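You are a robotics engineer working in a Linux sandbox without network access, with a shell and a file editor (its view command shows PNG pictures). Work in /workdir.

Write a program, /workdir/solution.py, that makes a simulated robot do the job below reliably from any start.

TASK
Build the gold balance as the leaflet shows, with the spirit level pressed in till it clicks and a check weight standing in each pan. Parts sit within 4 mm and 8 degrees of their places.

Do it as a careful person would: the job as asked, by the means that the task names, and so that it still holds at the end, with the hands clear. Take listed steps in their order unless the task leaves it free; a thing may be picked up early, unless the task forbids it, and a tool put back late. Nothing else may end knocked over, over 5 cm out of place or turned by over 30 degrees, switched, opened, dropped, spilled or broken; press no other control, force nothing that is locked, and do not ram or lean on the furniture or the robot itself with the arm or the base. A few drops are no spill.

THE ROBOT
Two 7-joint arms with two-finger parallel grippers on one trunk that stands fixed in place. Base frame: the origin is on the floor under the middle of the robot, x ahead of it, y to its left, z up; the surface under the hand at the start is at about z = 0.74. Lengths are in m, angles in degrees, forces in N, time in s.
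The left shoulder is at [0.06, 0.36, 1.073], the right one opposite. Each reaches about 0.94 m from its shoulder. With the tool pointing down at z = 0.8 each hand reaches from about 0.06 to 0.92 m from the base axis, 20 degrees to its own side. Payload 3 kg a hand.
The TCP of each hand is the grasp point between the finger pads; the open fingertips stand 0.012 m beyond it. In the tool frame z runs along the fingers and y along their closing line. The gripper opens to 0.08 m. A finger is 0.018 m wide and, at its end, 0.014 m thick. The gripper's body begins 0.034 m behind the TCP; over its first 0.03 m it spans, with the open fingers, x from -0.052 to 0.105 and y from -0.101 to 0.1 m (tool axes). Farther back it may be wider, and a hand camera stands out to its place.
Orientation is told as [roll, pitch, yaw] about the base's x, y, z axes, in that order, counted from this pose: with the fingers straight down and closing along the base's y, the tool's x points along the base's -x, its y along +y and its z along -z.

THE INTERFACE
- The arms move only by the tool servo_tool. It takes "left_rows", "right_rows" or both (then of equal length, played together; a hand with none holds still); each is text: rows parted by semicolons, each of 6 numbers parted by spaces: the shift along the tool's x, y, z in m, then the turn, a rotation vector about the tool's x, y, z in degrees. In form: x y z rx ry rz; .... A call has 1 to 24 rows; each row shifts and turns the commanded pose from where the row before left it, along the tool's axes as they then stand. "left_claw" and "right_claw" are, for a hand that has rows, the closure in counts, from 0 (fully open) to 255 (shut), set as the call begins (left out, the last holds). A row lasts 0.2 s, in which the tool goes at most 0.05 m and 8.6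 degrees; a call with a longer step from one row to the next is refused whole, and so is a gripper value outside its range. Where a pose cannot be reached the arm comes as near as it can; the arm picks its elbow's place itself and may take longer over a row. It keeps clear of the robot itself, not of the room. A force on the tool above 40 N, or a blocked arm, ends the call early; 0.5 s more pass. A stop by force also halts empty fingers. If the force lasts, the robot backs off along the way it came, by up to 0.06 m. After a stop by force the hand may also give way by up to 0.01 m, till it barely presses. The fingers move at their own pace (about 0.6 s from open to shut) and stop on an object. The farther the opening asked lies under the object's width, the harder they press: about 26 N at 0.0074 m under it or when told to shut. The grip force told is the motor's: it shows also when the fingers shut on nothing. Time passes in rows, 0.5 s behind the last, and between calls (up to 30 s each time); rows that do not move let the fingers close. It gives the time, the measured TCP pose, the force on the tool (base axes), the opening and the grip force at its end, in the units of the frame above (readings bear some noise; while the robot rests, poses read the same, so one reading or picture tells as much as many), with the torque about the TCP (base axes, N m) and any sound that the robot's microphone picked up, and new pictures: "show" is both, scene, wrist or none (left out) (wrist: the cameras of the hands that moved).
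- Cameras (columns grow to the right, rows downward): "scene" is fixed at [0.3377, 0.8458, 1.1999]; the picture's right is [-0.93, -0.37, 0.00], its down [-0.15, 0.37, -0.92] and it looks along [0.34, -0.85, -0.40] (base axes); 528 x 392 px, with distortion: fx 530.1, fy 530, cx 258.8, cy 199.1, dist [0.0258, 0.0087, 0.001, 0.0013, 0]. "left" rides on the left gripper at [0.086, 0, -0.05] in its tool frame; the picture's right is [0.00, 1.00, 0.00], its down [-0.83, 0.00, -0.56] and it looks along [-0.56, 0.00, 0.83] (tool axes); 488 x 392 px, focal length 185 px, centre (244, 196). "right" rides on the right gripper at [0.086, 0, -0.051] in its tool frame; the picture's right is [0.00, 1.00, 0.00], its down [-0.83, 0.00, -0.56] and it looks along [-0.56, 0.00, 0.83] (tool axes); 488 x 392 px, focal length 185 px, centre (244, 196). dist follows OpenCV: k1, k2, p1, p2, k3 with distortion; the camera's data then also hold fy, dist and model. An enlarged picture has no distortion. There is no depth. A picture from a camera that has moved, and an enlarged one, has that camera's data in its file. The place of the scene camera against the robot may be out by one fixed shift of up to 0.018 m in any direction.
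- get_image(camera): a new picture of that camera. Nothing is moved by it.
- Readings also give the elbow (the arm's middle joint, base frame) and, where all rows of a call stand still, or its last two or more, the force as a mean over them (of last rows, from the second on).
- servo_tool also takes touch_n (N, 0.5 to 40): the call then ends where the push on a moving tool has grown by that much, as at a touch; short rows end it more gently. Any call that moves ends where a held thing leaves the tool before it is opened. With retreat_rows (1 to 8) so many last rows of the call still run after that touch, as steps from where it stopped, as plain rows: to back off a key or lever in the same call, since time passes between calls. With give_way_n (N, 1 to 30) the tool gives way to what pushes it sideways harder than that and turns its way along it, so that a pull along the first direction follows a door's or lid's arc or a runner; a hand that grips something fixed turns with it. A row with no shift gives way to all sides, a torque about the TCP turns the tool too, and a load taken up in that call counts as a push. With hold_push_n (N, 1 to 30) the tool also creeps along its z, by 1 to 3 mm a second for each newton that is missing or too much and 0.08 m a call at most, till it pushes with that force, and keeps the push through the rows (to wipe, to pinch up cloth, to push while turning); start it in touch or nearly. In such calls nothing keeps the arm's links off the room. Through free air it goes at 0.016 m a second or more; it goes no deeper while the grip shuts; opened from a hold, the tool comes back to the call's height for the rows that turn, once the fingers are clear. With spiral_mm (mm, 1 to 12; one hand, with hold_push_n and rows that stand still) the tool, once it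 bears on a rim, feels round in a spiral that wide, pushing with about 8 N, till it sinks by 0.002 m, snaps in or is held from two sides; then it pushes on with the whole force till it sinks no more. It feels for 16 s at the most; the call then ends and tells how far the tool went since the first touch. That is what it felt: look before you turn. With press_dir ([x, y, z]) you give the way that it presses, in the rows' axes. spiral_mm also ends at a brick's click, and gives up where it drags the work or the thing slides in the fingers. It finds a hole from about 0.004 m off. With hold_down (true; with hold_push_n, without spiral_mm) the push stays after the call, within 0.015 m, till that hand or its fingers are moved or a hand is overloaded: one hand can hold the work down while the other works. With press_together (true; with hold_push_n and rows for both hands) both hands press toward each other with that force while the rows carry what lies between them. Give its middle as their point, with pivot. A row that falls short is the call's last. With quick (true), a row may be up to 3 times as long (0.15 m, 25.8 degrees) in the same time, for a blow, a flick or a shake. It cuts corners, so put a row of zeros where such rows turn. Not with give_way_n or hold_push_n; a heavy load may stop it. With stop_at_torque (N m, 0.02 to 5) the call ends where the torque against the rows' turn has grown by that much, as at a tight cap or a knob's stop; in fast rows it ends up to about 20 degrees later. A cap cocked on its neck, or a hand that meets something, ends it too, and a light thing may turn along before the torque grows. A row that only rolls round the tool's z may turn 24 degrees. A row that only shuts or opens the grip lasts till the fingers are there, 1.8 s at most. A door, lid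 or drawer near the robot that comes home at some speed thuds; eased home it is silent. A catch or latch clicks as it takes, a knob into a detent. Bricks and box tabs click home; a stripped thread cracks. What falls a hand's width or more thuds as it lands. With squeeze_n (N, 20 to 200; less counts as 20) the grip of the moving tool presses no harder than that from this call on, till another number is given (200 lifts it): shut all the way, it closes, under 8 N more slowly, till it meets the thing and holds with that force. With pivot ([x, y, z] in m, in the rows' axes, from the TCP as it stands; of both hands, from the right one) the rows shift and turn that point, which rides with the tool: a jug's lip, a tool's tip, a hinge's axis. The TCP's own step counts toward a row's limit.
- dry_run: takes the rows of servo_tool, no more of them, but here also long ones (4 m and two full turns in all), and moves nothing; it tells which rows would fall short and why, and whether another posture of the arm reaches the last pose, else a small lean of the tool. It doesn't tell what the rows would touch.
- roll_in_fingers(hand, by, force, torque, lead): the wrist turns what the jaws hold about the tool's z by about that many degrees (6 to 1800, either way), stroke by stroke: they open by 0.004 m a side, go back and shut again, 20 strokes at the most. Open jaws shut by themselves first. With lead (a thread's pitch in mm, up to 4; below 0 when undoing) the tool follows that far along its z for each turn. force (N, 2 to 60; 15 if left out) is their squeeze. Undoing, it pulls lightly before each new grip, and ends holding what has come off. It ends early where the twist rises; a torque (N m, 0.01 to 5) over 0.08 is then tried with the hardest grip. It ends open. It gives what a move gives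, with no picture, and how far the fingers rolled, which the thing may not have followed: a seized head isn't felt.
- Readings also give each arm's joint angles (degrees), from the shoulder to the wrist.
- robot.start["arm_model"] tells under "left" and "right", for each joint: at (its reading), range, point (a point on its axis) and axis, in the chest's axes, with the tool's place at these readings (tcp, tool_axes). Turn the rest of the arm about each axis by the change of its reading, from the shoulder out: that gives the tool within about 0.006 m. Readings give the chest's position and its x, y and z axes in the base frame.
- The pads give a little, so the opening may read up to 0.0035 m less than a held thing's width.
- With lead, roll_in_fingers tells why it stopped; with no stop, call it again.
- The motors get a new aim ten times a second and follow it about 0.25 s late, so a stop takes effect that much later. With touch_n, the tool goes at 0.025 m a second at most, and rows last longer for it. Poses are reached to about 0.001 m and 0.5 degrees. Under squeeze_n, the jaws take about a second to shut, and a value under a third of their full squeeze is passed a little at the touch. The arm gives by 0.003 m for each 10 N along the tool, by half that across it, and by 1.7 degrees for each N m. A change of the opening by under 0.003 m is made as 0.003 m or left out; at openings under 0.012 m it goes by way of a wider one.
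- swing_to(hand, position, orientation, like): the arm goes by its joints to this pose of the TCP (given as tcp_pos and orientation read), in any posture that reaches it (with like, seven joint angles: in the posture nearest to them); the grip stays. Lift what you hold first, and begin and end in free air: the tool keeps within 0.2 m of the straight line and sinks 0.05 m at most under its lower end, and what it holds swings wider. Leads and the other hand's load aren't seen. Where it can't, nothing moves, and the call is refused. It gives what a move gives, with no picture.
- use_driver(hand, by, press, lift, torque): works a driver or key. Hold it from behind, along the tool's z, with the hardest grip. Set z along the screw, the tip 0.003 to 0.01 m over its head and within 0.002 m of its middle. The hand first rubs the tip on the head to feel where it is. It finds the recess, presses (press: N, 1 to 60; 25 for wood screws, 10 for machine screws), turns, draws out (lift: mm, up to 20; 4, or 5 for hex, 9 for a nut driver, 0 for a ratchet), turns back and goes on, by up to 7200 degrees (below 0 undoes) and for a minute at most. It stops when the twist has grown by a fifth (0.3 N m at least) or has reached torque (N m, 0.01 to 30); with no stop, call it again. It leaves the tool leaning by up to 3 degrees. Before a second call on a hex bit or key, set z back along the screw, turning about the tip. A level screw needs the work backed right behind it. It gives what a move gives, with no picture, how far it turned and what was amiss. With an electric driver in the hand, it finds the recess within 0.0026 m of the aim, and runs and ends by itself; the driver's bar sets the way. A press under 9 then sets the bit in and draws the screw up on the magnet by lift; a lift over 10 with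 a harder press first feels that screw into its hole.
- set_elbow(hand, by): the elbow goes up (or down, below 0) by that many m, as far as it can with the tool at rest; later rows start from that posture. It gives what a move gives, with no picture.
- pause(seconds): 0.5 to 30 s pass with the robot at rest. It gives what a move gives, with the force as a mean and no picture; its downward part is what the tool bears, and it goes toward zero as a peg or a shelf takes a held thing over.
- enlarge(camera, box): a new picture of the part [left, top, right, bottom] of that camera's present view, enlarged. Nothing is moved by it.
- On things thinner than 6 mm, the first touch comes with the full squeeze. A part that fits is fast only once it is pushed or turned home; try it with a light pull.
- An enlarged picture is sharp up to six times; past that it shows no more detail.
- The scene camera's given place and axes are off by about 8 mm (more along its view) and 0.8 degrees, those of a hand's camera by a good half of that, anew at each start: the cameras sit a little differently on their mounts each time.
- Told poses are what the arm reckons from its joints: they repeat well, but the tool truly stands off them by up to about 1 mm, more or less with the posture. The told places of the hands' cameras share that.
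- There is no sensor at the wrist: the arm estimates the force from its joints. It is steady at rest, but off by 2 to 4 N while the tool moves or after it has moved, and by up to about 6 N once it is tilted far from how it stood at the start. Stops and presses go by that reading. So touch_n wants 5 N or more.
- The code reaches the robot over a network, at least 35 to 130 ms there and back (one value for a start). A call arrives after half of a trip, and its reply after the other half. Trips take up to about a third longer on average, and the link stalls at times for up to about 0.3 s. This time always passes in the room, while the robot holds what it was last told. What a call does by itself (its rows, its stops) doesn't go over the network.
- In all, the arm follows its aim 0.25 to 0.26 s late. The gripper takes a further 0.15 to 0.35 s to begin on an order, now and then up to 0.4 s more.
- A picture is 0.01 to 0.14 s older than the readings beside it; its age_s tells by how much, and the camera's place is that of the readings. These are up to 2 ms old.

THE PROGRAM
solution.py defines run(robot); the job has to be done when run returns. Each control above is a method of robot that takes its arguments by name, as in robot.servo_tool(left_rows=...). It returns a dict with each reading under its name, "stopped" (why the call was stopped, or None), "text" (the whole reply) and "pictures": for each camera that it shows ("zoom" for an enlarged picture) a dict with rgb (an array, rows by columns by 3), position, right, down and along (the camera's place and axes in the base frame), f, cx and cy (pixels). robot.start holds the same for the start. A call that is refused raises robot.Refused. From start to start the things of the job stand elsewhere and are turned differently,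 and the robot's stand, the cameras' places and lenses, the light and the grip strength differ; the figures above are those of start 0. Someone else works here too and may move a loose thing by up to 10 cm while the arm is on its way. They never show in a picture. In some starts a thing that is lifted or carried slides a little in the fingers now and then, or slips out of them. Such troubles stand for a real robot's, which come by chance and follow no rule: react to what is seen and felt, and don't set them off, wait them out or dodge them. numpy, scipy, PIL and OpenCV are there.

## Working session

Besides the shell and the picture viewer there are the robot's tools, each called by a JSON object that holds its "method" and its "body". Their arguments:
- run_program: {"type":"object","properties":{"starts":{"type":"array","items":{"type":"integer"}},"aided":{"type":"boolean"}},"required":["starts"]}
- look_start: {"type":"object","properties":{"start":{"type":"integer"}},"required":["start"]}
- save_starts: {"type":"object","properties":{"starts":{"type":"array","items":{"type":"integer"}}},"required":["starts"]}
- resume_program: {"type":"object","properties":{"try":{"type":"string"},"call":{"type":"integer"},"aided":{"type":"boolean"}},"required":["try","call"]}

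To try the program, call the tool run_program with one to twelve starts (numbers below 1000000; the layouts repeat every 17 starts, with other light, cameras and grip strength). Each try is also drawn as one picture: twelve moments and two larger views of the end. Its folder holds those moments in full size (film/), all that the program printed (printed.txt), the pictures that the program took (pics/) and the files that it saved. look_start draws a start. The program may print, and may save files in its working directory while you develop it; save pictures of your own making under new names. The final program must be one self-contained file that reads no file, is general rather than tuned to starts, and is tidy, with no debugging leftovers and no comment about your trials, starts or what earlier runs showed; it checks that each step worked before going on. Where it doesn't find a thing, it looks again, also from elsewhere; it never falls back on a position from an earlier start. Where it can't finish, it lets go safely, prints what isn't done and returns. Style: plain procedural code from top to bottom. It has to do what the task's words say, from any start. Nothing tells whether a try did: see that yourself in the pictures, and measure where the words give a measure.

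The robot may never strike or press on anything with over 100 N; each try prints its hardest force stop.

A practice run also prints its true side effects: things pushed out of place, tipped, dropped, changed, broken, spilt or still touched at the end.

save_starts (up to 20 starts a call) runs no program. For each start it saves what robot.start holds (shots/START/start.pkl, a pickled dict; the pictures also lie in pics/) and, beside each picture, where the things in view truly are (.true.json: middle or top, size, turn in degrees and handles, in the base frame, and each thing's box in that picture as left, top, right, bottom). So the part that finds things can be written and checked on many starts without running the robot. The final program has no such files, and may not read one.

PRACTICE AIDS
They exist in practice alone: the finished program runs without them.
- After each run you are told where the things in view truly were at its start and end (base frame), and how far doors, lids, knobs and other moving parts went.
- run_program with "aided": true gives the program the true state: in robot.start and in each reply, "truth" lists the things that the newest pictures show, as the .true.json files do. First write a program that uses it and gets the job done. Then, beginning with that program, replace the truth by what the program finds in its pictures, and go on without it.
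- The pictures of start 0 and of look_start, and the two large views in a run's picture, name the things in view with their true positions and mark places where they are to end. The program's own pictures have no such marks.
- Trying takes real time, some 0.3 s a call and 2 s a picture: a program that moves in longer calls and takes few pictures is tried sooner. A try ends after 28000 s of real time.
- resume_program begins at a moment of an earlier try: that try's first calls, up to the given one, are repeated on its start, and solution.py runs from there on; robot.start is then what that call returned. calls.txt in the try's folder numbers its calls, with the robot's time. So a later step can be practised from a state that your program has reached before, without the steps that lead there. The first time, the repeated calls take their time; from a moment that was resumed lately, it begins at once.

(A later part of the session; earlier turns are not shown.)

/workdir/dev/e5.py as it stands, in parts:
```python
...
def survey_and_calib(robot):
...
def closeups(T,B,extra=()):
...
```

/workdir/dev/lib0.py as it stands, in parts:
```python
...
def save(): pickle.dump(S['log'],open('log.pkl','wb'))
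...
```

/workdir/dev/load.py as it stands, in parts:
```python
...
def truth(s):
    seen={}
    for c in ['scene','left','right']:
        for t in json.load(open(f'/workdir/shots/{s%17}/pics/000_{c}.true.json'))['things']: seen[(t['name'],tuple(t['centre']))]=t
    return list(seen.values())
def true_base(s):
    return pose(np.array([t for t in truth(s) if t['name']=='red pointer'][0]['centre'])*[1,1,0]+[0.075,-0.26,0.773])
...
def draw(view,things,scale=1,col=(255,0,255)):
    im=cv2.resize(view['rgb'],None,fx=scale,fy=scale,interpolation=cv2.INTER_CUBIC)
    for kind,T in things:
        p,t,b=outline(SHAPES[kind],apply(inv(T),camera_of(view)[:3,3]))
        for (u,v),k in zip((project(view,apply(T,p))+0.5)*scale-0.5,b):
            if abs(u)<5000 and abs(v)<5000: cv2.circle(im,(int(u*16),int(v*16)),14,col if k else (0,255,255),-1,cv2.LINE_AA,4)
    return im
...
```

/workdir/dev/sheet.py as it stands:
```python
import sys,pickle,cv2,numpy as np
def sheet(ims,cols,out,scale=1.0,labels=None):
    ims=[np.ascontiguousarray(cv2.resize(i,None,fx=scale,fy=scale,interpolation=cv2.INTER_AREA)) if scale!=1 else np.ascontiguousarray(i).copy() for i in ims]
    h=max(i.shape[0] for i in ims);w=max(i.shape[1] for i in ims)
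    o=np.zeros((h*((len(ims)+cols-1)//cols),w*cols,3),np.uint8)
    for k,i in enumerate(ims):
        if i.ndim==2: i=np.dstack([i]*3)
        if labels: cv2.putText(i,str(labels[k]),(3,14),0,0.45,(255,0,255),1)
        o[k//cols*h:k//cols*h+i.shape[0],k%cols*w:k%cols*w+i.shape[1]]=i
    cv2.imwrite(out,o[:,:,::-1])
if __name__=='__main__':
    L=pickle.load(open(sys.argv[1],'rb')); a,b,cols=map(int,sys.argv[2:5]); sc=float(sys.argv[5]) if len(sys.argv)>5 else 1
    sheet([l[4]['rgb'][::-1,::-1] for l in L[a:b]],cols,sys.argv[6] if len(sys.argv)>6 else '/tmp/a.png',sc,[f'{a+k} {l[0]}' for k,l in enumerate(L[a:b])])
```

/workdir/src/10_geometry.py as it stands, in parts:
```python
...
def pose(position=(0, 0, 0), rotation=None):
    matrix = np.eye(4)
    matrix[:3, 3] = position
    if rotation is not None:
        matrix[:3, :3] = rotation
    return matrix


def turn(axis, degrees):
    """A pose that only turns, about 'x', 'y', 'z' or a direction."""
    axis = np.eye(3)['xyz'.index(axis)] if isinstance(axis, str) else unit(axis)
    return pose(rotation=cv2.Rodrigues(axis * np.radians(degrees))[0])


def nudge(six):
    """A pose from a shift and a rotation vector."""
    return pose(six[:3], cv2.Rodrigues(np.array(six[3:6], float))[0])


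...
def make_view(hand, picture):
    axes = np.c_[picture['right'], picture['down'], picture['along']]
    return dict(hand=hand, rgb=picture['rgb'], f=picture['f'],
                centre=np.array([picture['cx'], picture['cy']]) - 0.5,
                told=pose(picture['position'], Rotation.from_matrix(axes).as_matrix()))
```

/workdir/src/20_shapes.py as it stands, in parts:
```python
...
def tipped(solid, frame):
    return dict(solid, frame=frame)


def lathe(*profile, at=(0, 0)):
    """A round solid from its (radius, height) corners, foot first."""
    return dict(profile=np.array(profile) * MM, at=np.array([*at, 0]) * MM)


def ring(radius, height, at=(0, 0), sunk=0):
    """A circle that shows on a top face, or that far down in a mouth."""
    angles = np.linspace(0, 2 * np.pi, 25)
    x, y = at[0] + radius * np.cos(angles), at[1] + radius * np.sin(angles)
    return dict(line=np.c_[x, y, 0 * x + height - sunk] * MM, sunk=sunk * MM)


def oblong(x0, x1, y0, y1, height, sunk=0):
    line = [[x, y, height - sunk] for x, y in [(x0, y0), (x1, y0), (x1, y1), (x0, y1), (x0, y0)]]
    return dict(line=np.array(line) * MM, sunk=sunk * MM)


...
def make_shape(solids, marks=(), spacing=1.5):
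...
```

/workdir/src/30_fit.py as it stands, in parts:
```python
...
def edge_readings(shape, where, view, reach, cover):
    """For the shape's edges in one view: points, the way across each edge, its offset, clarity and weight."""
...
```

View /tmp/a.png

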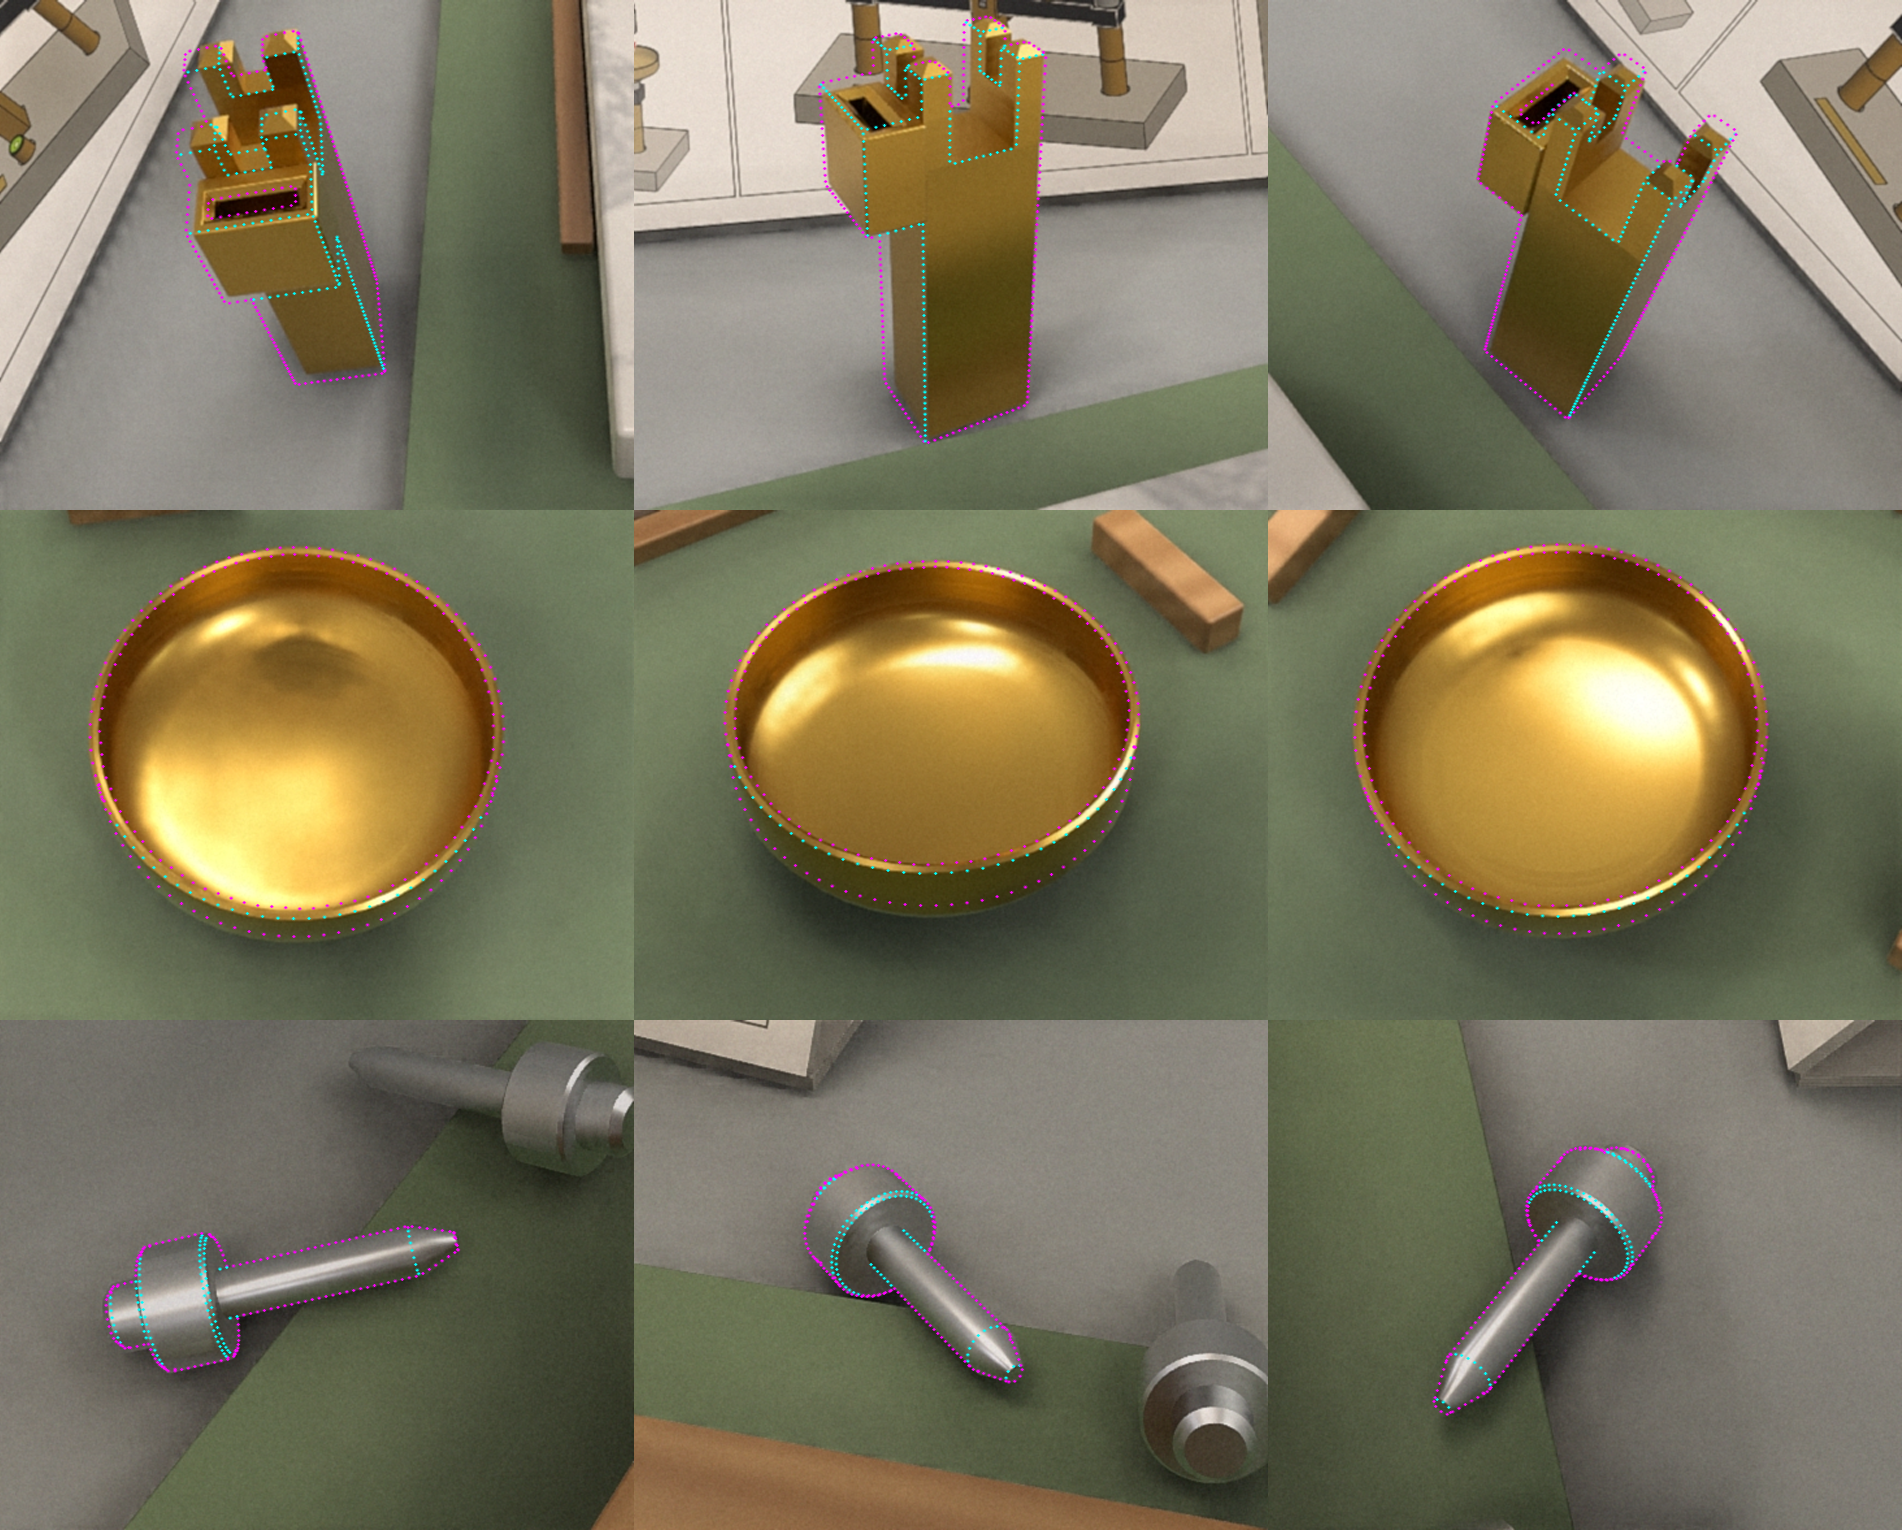

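```bash
cd /workdir; cat > dev/dims.py <<'E'
def tune(name,make,dims,sets,steps=(1.0,0.4,0.15),refit=True,slack=(5,5,5,10,10,10)):
    dims=dict(dims); sets=[[T,V] for T,V in sets]
    def score(sh,w):
        R=np.vstack([edge_readings(sh,T,v,2.5*w*MM,()) for T,V in sets for v in V])
        return np.average(R[:,7]*np.exp(-(R[:,6]/(w*MM))**2),weights=np.sqrt(R[:,8]))
    for st in steps:
        for rep in range(2):
            w=max(0.3,st*0.7)
            SHAPES[name]=make(**dims)
            if refit:
                for s in sets: s[0]=fit(name,s[0],s[1],slack=slack)[0]
            for k in dims:
                sc=[score(make(**{**dims,k:dims[k]+d*st}),w) for d in (-2,-1,0,1,2)]
                dims[k]=round(dims[k]+(np.argmax(np.array(sc)-0.0005*abs(np.arange(-2,3)))-2)*st,2)
    SHAPES[name]=make(**dims)
    print(name,{k:float(v) for k,v in dims.items()},round(max(sc),3),[s[0][:3,3]*1000 for s in sets],flush=True)
    return sets
E
cat > /tmp/t5.py <<'E'
exec(open('/workdir/dev/load.py').read());exec(open('/workdir/dev/dims.py').read())
L=pickle.load(open(f'runs/007_start0/log.pkl','rb'));C=L[40:]
MOUNT_FIX.update(pickle.load(open('/workdir/dev/fix0.pkl','rb')))
F=pickle.load(open('/tmp/fits0.pkl','rb'))
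def VV(*ii): return [make_view(l[1],l[4]) for i in ii for l in C[i:i+3]]
def S(k): return [(T,VV(i)) for i,(kk,T) in F.items() if kk==k]
ims=[]
def show(k,sets,n=3):
    global ims
    ims+=[draw(v,[(k,sets[0][0])],1.0)[::-1,::-1] for v in sets[0][1][:n]]
def pillar(a,b,c,fl,nz,nw,ht,sx,sw,s0,s1,m0,m1,mw):
    return make_shape([box(-a,a,-b,b,0,fl),box(-a,-c,-b,b,fl,nz),box(c,a,-b,b,fl,nz)]+[box(x0,x1,y0,y1,nz,ht) for x0,x1 in[(-a,-c),(c,a)] for y0,y1 in[(-b,-nw),(nw,b)]]+[box(a,sx,-sw,sw,s0,s1)],[oblong(m0,m1,-mw,mw,s1,2)])
if sys.argv[1]=='a':
  show('pillar',tune('pillar',pillar,dict(a=12.3,b=9,c=7,fl=65,nz=76,nw=3,ht=83.5,sx=23.5,sw=10.3,s0=55,s1=77,m0=16,m1=20,mw=7.5),S('pillar')))
  def beam(w,h,e0,e1,ew,ax,aw,a0,a1,py,ph,hy,hr,cr):
    return make_shape([box(-w,w,-e0,e0,0,h),box(-ew,ew,e0,e1,0,h),box(-ew,ew,-e1,-e0,0,h),box(-ax,-w,-aw,aw,a0,a1),box(w,ax,-aw,aw,a0,a1)]+[lathe((2.5,h),(2.5,ph-1),(1.5,ph),at=(0,s*py)) for s in(1,-1)],[ring(hr,h,(0,hy)),ring(hr,h,(0,-hy)),ring(cr,h)],2)
  show('beam',tune('beam',beam,dict(w=5.5,h=14,e0=81,e1=102,ew=10.5,ax=12.5,aw=2,a0=8,a1=12,py=45,ph=22,hy=91,hr=5.8,cr=3.8),S('beam')))
  def plate(t,sw,hw,h0): return make_shape([box(-t,t,-sw,sw,0,h0),box(-t,t,-hw,hw,h0,72)])
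  show('plate',tune('plate',plate,dict(t=1.5,sw=7,hw=23,h0=46),S('plate')))
  def pointer(r,z0,z1,c,n0,n1): return make_shape([lathe((1.5,0),(2.3,1),(2.3,z0),(r,z0),(r,z1-c),(r-c,z1),(n0,z1),(n1,50))],spacing=1)
  show('pointer',tune('pointer',pointer,dict(r=6,z0=9,z1=19,c=1,n0=2,n1=0.6),S('pointer')))
  sheet(ims,3,'/tmp/a.png')
else:
  def base(x,y,hy,hr,lx,lr,a,b,su): return make_shape([box(-x,x,-y,y,-24,0)],[ring(hr,0,(0,hy),su),ring(hr,0,(0,-hy),su),ring(lr,0,(lx,0),su),oblong(-a,a,-b,b,0,su)],2)
  sets=tune('base',base,dict(x=50,y=130,hy=91,hr=9.5,lx=-30,lr=8.3,a=13,b=9.5,su=1.5),[(true_base(0),VV(33,39,45)+[make_view(l[1],l[4]) for l in L[24:40:2]])]); B=sets[0][0]; print(B)
  ims+=[draw(v,[('base',B)])[::-1,::-1] for v in VV(33,39)[1::2]]
  def hold(x0,x1,y0,y1,z,hx,h0,h1,r,su=1): return make_shape([box(x0,x1,y0,y1,-24,z)],[ring(r,z,(hx,h0),su),ring(r,z,(hx,h1),su)],2)
  show('hp',tune('hp',hold,dict(x0=0,x1=30,y0=243,y1=337,z=-12,hx=15,h0=265,h1=315,r=9.5),[(B,VV(9))],refit=False))
  show('hc',tune('hc',hold,dict(x0=11,x1=39,y0=-255,y1=-175,z=13,hx=25,h0=-237,h1=-193,r=4),[(B,VV(54))],refit=False))
  def hq(x0,x1,y0,y1,z,a0,a1,b0,b1): return make_shape([box(x0,x1,y0,y1,-24,z)],[oblong(a0,a1,b0,b1,z,1)],2)
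  show('hq',tune('hq',hq,dict(x0=-6,x1=36,y0=172,y1=208,z=-12,a0=2,a1=28,b0=180,b1=200),[(B,VV(24))],refit=False))
  def bx(x0,x1,y0,y1,z): return make_shape([box(x0,x1,y0,y1,-24,z)])
  tune('bt',bx,dict(x0=-131,x1=-99,y0=56,y1=64,z=-16),[(B,VV(36))],refit=False)
  tune('hplate',bx,dict(x0=-86,x1=-64,y0=174,y1=206,z=-6),[(B,VV(21))],refit=False)
  tune('hpoint',bx,dict(x0=-87,x1=-63,y0=248,y1=272,z=-12),[(B,VV(12))],refit=False)
  tune('nest',bx,dict(x0=-57,x1=-51,y0=-78,y1=78,z=-18),[(B,VV(39,33,42))],refit=False)
  sheet(ims,3,'/tmp/b.png')
E
export OMP_NUM_THREADS=1 OPENBLAS_NUM_THREADS=1; time (python3 /tmp/t5.py a & python3 /tmp/t5.py b; wait)
```

```text
base {'x': 49.85, 'y': 130.15, 'hy': 92.15, 'hr': 9.35, 'lx': -33.0, 'lr': 8.3, 'a': 12.25, 'b': 9.35, 'su': 0.65} 0.587 [array([728.03,  12.37, 771.9 ])]
pillar {'a': 12.05, 'b': 9.0, 'c': 6.4, 'fl': 65.0, 'nz': 75.4, 'nw': 2.75, 'ht': 83.2, 'sx': 23.8, 'sw': 10.3, 's0': 55.15, 's1': 75.0, 'm0': 15.75, 'm1': 20.0, 'mw': 6.9} 0.61 [array([837.04, 104.63, 740.88])]
[[ 1.    0.   -0.    0.73]
 [-0.    1.   -0.    0.01]
 [ 0.    0.    1.    0.77]
 [ 0.    0.    0.    1.  ]]
hp {'x0': -0.25, 'x1': 29.85, 'y0': 239.85, 'y1': 340.15, 'z': -10.45, 'hx': 14.6, 'h0': 263.0, 'h1': 317.0, 'r': 8.5} 0.611 [array([728.03,  12.37, 771.9 ])]
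hc {'x0': 12.25, 'x1': 38.0, 'y0': -260.05, 'y1': -170.35, 'z': 14.15, 'hx': 24.8, 'h0': -239.0, 'h1': -191.3, 'r': 2.0} 0.52 [array([728.03,  12.37, 771.9 ])]
hq {'x0': -6.25, 'x1': 35.6, 'y0': 172.15, 'y1': 208.0, 'z': -9.85, 'a0': 2.4, 'a1': 27.4, 'b0': 180.4, 'b1': 199.45} 0.724 [array([728.03,  12.37, 771.9 ])]
bt {'x0': -130.85, 'x1': -99.0, 'y0': 56.0, 'y1': 63.75, 'z': -15.25} 0.542 [array([728.03,  12.37, 771.9 ])]
hplate {'x0': -85.25, 'x1': -65.3, 'y0': 174.15, 'y1': 205.85, 'z': -7.3} 0.498 [array([728.03,  12.37, 771.9 ])]
hpoint {'x0': -87.4, 'x1': -63.6, 'y0': 248.0, 'y1': 271.85, 'z': -12.65} 0.56 [array([728.03,  12.37, 771.9 ])]
nest {'x0': -58.0, 'x1': -50.6, 'y0': -77.85, 'y1': 76.0, 'z': -17.6} 0.328 [array([728.03,  12.37, 771.9 ])]
beam {'w': 5.5, 'h': 14.0, 'e0': 82.25, 'e1': 101.75, 'ew': 9.5, 'ax': 12.9, 'aw': 2.85, 'a0': 11.85, 'a1': 12.0, 'py': 46.4, 'ph': 21.4, 'hy': 92.35, 'hr': 5.55, 'cr': 3.65} 0.495 [array([577.39, 210.52, 748.93])]
plate {'t': 1.35, 'sw': 7.0, 'hw': 23.0, 'h0': 44.1} 0.598 [array([652.68, 202.43, 750.82])]
pointer {'r': 5.85, 'z0': 8.85, 'z1': 16.25, 'c': -1.8, 'n0': 1.85, 'n1': 0.6} 0.743 [array([652.77, 272.41, 750.57])]/workdir/src/30_fit.py:38: RuntimeWarning: divide by zero encountered in divide
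  return np.c_[points, across, offsets / scale, clarity, np.where(bounding[keep], 1.0, 0.25)]

real	0m52.268s
user	1m35.487s
sys	0m0.606s
```

View /tmp/a.png

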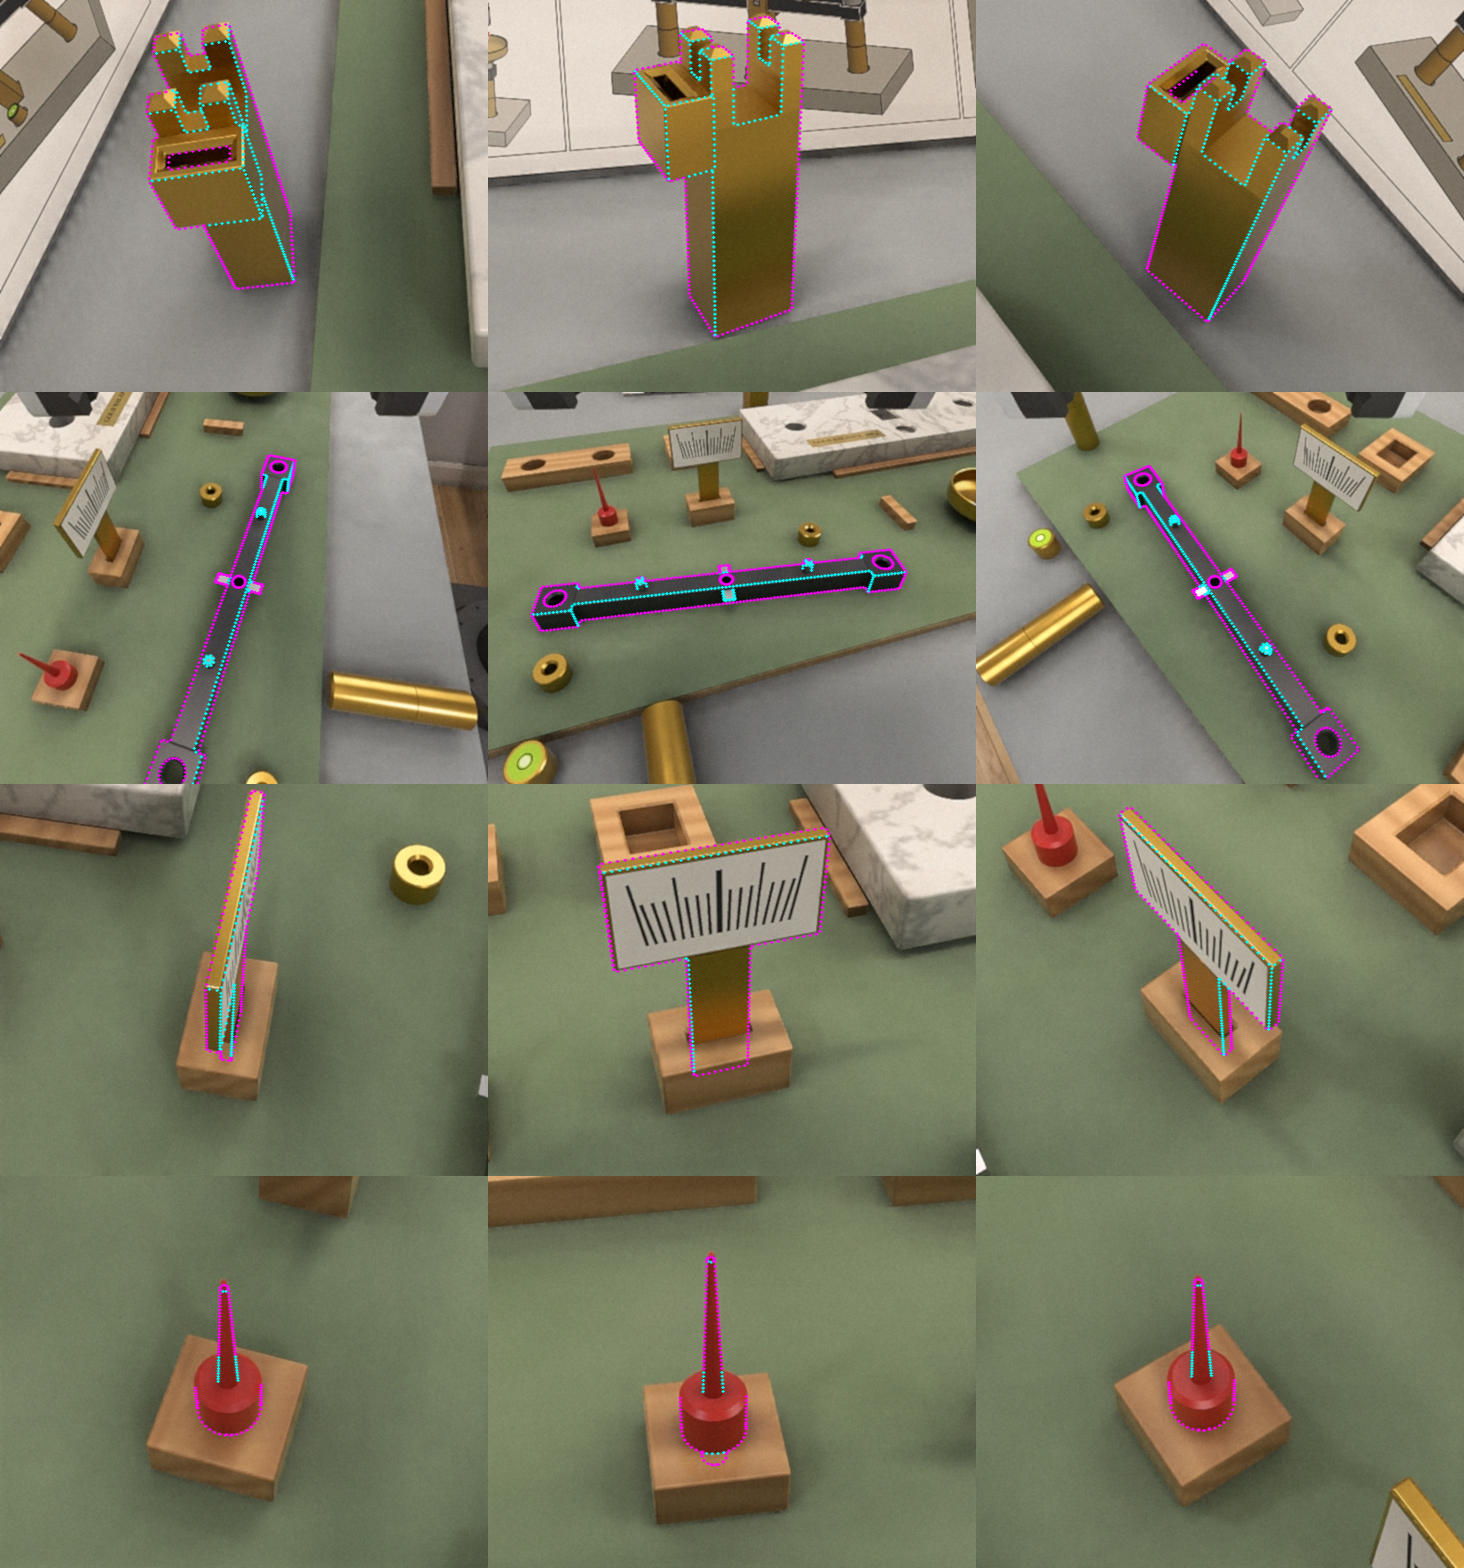

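View /tmp/b.png

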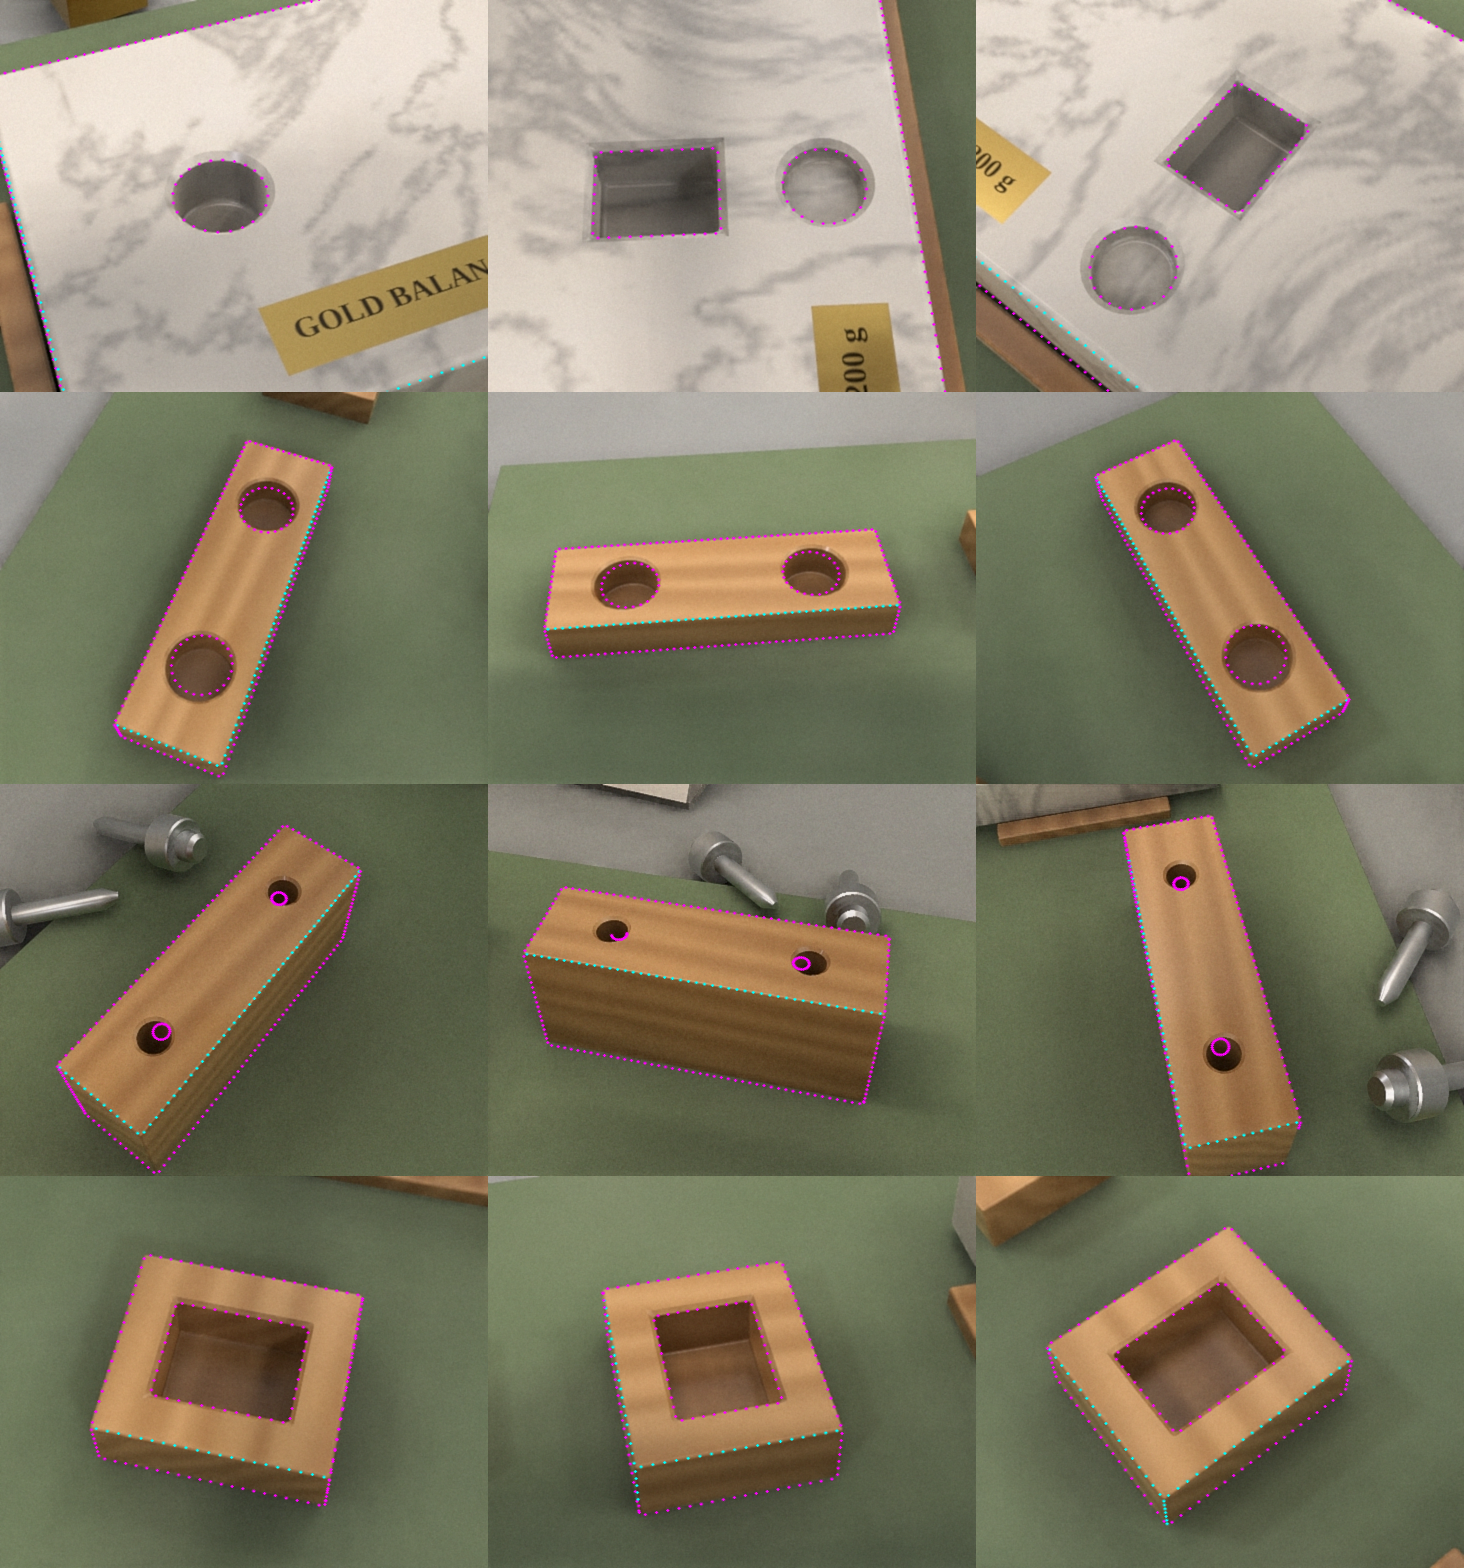

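```bash
cd /workdir; cat > src/25_kit.py <<'E'
# ---------------------------------------------------------------- the kit, in mm
# A part's frame lies in the middle of its foot. The frames of the base and of the job board lie in the middle of the
# marble's top, with x to the back.

BOARD_TOP = -24
TABLE_TOP = -33
LEAFLET_LEAN = turn('y', 28)

SHAPES = dict(
    base=make_shape([box(-49.9, 49.9, -130, 130, BOARD_TOP, -0.6)],
                    [ring(9.35, 0, (0, 92), 1.5), ring(9.35, 0, (0, -92), 1.5), ring(8.3, 0, (-33, 0), 1.5),
                     oblong(-12.3, 12.3, -9.35, 9.35, 0, 1.5)], spacing=2.5),
    board=make_shape([box(-200, 90, -370, 370, TABLE_TOP, BOARD_TOP),
                      box(-58, -51, -78, 78, BOARD_TOP, -18), box(51, 58, -78, 78, BOARD_TOP, -18),
                      box(-30, 30, 131, 138, BOARD_TOP, -18), box(-30, 30, -138, -131, BOARD_TOP, -18),
                      box(-131, -99, 56, 64, BOARD_TOP, -16), box(-131, -99, -64, -56, BOARD_TOP, -16),
                      box(0, 30, 240, 340, BOARD_TOP, -11), box(-6, 36, 172, 208, BOARD_TOP, -11),
                      box(12, 38, -260, -170, BOARD_TOP, 13),
                      box(-85, -65, 174, 206, BOARD_TOP, -8), box(-87, -63, 248, 272, BOARD_TOP, -13)],
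                     [ring(4.1, 13, (25, -191), 0.8), ring(4.1, 13, (25, -239), 0.8)], spacing=4),
    leaflet=make_shape([tipped(box(0, 2, -210, 210, 0, 300), LEAFLET_LEAN)], spacing=10),
    level=make_shape([lathe((7, 0), (8, 1), (8, 13.6), (7, 14.6))], [ring(3, 14.6)], 1),
    collar=make_shape([lathe((7, 0), (7.5, 0.5), (7.5, 9.5), (7, 10))], [ring(2.8, 10, sunk=1)], 1),
    post=make_shape([lathe((8, 0), (9, 1), (9, 66.4), (8.4, 67))], [ring(4, 67, sunk=4)]),
    carrier=make_shape([lathe((1.3, 0), (3.5, 6), (3.5, 34), (8.5, 34), (9, 34.5), (9, 43.2), (8.2, 44), (4.5, 44),
                              (4.5, 49), (3.5, 50))], spacing=1),
    weight=make_shape([lathe((8.4, 0), (9, 0.6), (9, 22), (5.5, 24.5), (5.5, 26), (8, 28), (8, 29.5), (6.5, 31))],
                      spacing=1),
    pan=make_shape([lathe((10, 0), (10, 7), (24, 9), (29, 14), (29, 23))], [ring(27.8, 23)], 2),
    pointer=make_shape([lathe((1.5, 0), (2.3, 1), (2.3, 8), (6, 8), (6, 16.5), (4.5, 18), (1.9, 18), (0.6, 50))],
                       spacing=1),
    plate=make_shape([box(-1.4, 1.4, -7, 7, 0, 44), box(-1.4, 1.4, -23, 23, 44, 72)]),
    pillar=make_shape([box(-12, 12, -9, 9, 0, 66), box(-12, -6.3, -9, 9, 66, 76), box(6.3, 12, -9, 9, 66, 76),
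                       box(-12, -6.3, -9, -2.75, 76, 84.2), box(-12, -6.3, 2.75, 9, 76, 84.2),
                       box(6.3, 12, -9, -2.75, 76, 84.2), box(6.3, 12, 2.75, 9, 76, 84.2),
                       box(12, 23.8, -10.3, 10.3, 56, 76)], [oblong(15.9, 19.9, -7.3, 7.3, 76, 2)]),
    beam=make_shape([box(-5.5, 5.5, -82, 82, 0, 14), box(-9.7, 9.7, 82, 102, 0, 14), box(-9.7, 9.7, -102, -82, 0, 14),
                     box(-12.6, -5.5, -2.3, 2.3, 7.6, 12), box(5.5, 12.6, -2.3, 2.3, 7.6, 12),
                     lathe((2.5, 14), (2.5, 21), (1.5, 22), at=(0, 46)),
                     lathe((2.5, 14), (2.5, 21), (1.5, 22), at=(0, -46))],
                    [ring(5.6, 14, (0, 92)), ring(5.6, 14, (0, -92)), ring(3.7, 14)], 2),
    hand=make_shape([box(-22, 22, -103, 103, -105, -34), box(-53, -22, -16, 16, -86, -48),
                     tipped(box(-13, 13, -13, 13, -26, 0), pose((86 * MM, 0, -50 * MM)) @ turn('y', -34)),
                     lathe((45, -260), (45, -105))], spacing=4),
    finger=make_shape([box(-9, 9, 0, 14, -8, 12), tipped(box(-10, 10, 0, 7, -27, 0), pose((0, 7 * MM, -6 * MM)) @ turn('x', 33)),
                       box(-10.5, 10.5, 10, 26, -34, -24)]),
)


E
cat > /tmp/t6.py <<'E'
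exec(open('/workdir/dev/load.py').read());exec(open('/workdir/dev/dims.py').read())
L=pickle.load(open(f'runs/006_start0/log.pkl','rb'))
MOUNT_FIX.update(pickle.load(open('/workdir/dev/fix0.pkl','rb')))
ims=[]
for i,w in [(1,.08),(5,.0206),(7,.0206)]:
    l=L[i];v=make_view('left',l[4]);T=pose(*l[6])
    ims.append(draw(v,[('hand',T),('finger',T@pose((0,w/2,0))),('finger',T@turn('z',180)@pose((0,w/2,0)))],1.2)[::-1,::-1])
L=pickle.load(open(f'runs/007_start0/log.pkl','rb'))
d=pickle.load(open('shots/8/start.pkl','rb'))
MOUNT_FIX['left']=np.eye(4);MOUNT_FIX['scene']=np.eye(4)
T=pose((0.915,-0.005,0.74))@turn('z',-4)@pose((-0.0965,0,0))
for h in ['left','scene']:
    v=make_view(h,d['pictures'][h]); ims.append(draw(v,[('leaflet',T)],1.1))
v=make_view('left',pickle.load(open(f'runs/005_start3/log.pkl','rb'))[20][4]);Tt=v['told']@inv(pose((.086,0,-.05))@turn('y',-34.15)@turn('z',90))
MOUNT_FIX['left']=nudge(np.r_[np.array([1.03,-2.78,4.7])*MM,np.radians([0.02,0.83,-0.72])])
ims.append(draw(v,[('finger',Tt@pose((0,.04,0))),('finger',Tt@turn('z',180)@pose((0,.04,0)))],1.2)[::-1,::-1])
sheet(ims,3,'/tmp/a.png')
E
python3 /tmp/t6.py
```

```text
(no output)
```

View /tmp/a.png

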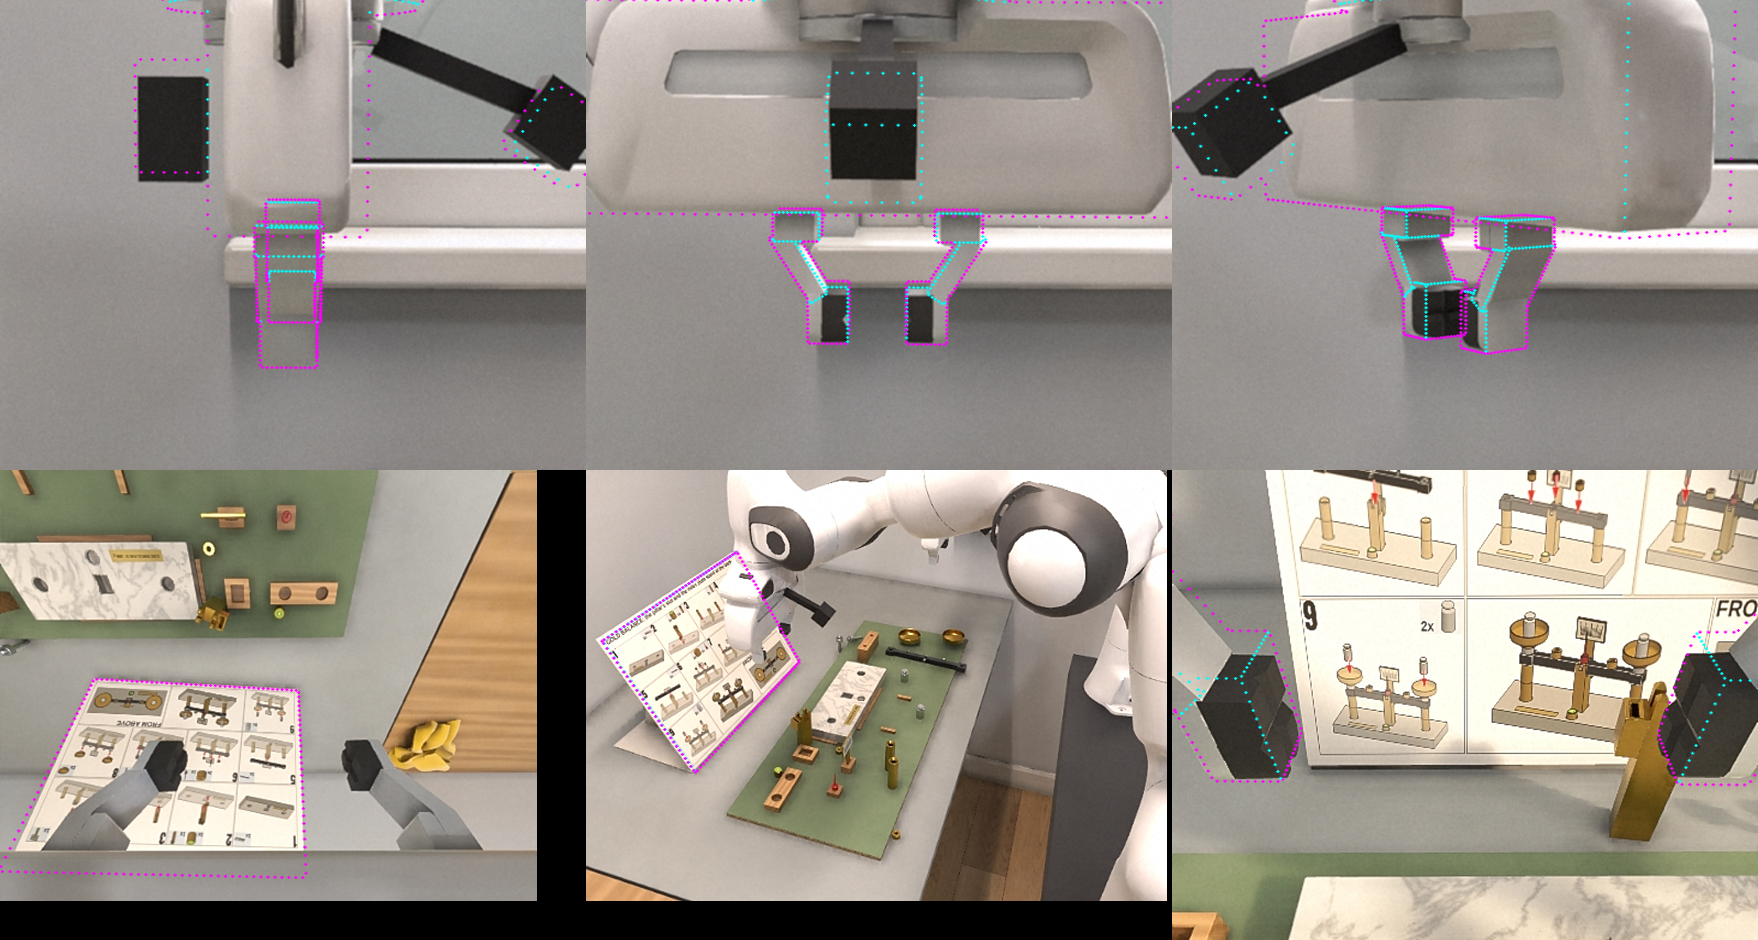

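```bash
cd /workdir; df -h . | tail -1; sed -i 's/box(-22, 22, -103, 103, -105, -34), box(-53, -22, -16, 16, -86, -48)/box(-20, 20, -103, 103, -105, -34), box(-53, -20, -18, 18, -82, -44)/' src/25_kit.py
cat > dev/e7.py <<'E'
def run(robot):
    T,B=survey_and_calib(robot)
    closeups([t for t in T if t['name'] in('pan carrier','check weight','balance pillar','spirit level','gold balance beam') or t['tilt']>10],B)
    save()
E
cat dev/lib0.py dev/e5.py dev/e7.py > solution.py
```

```text
/dev/vda        252G  1.7G   80G   3% /
```

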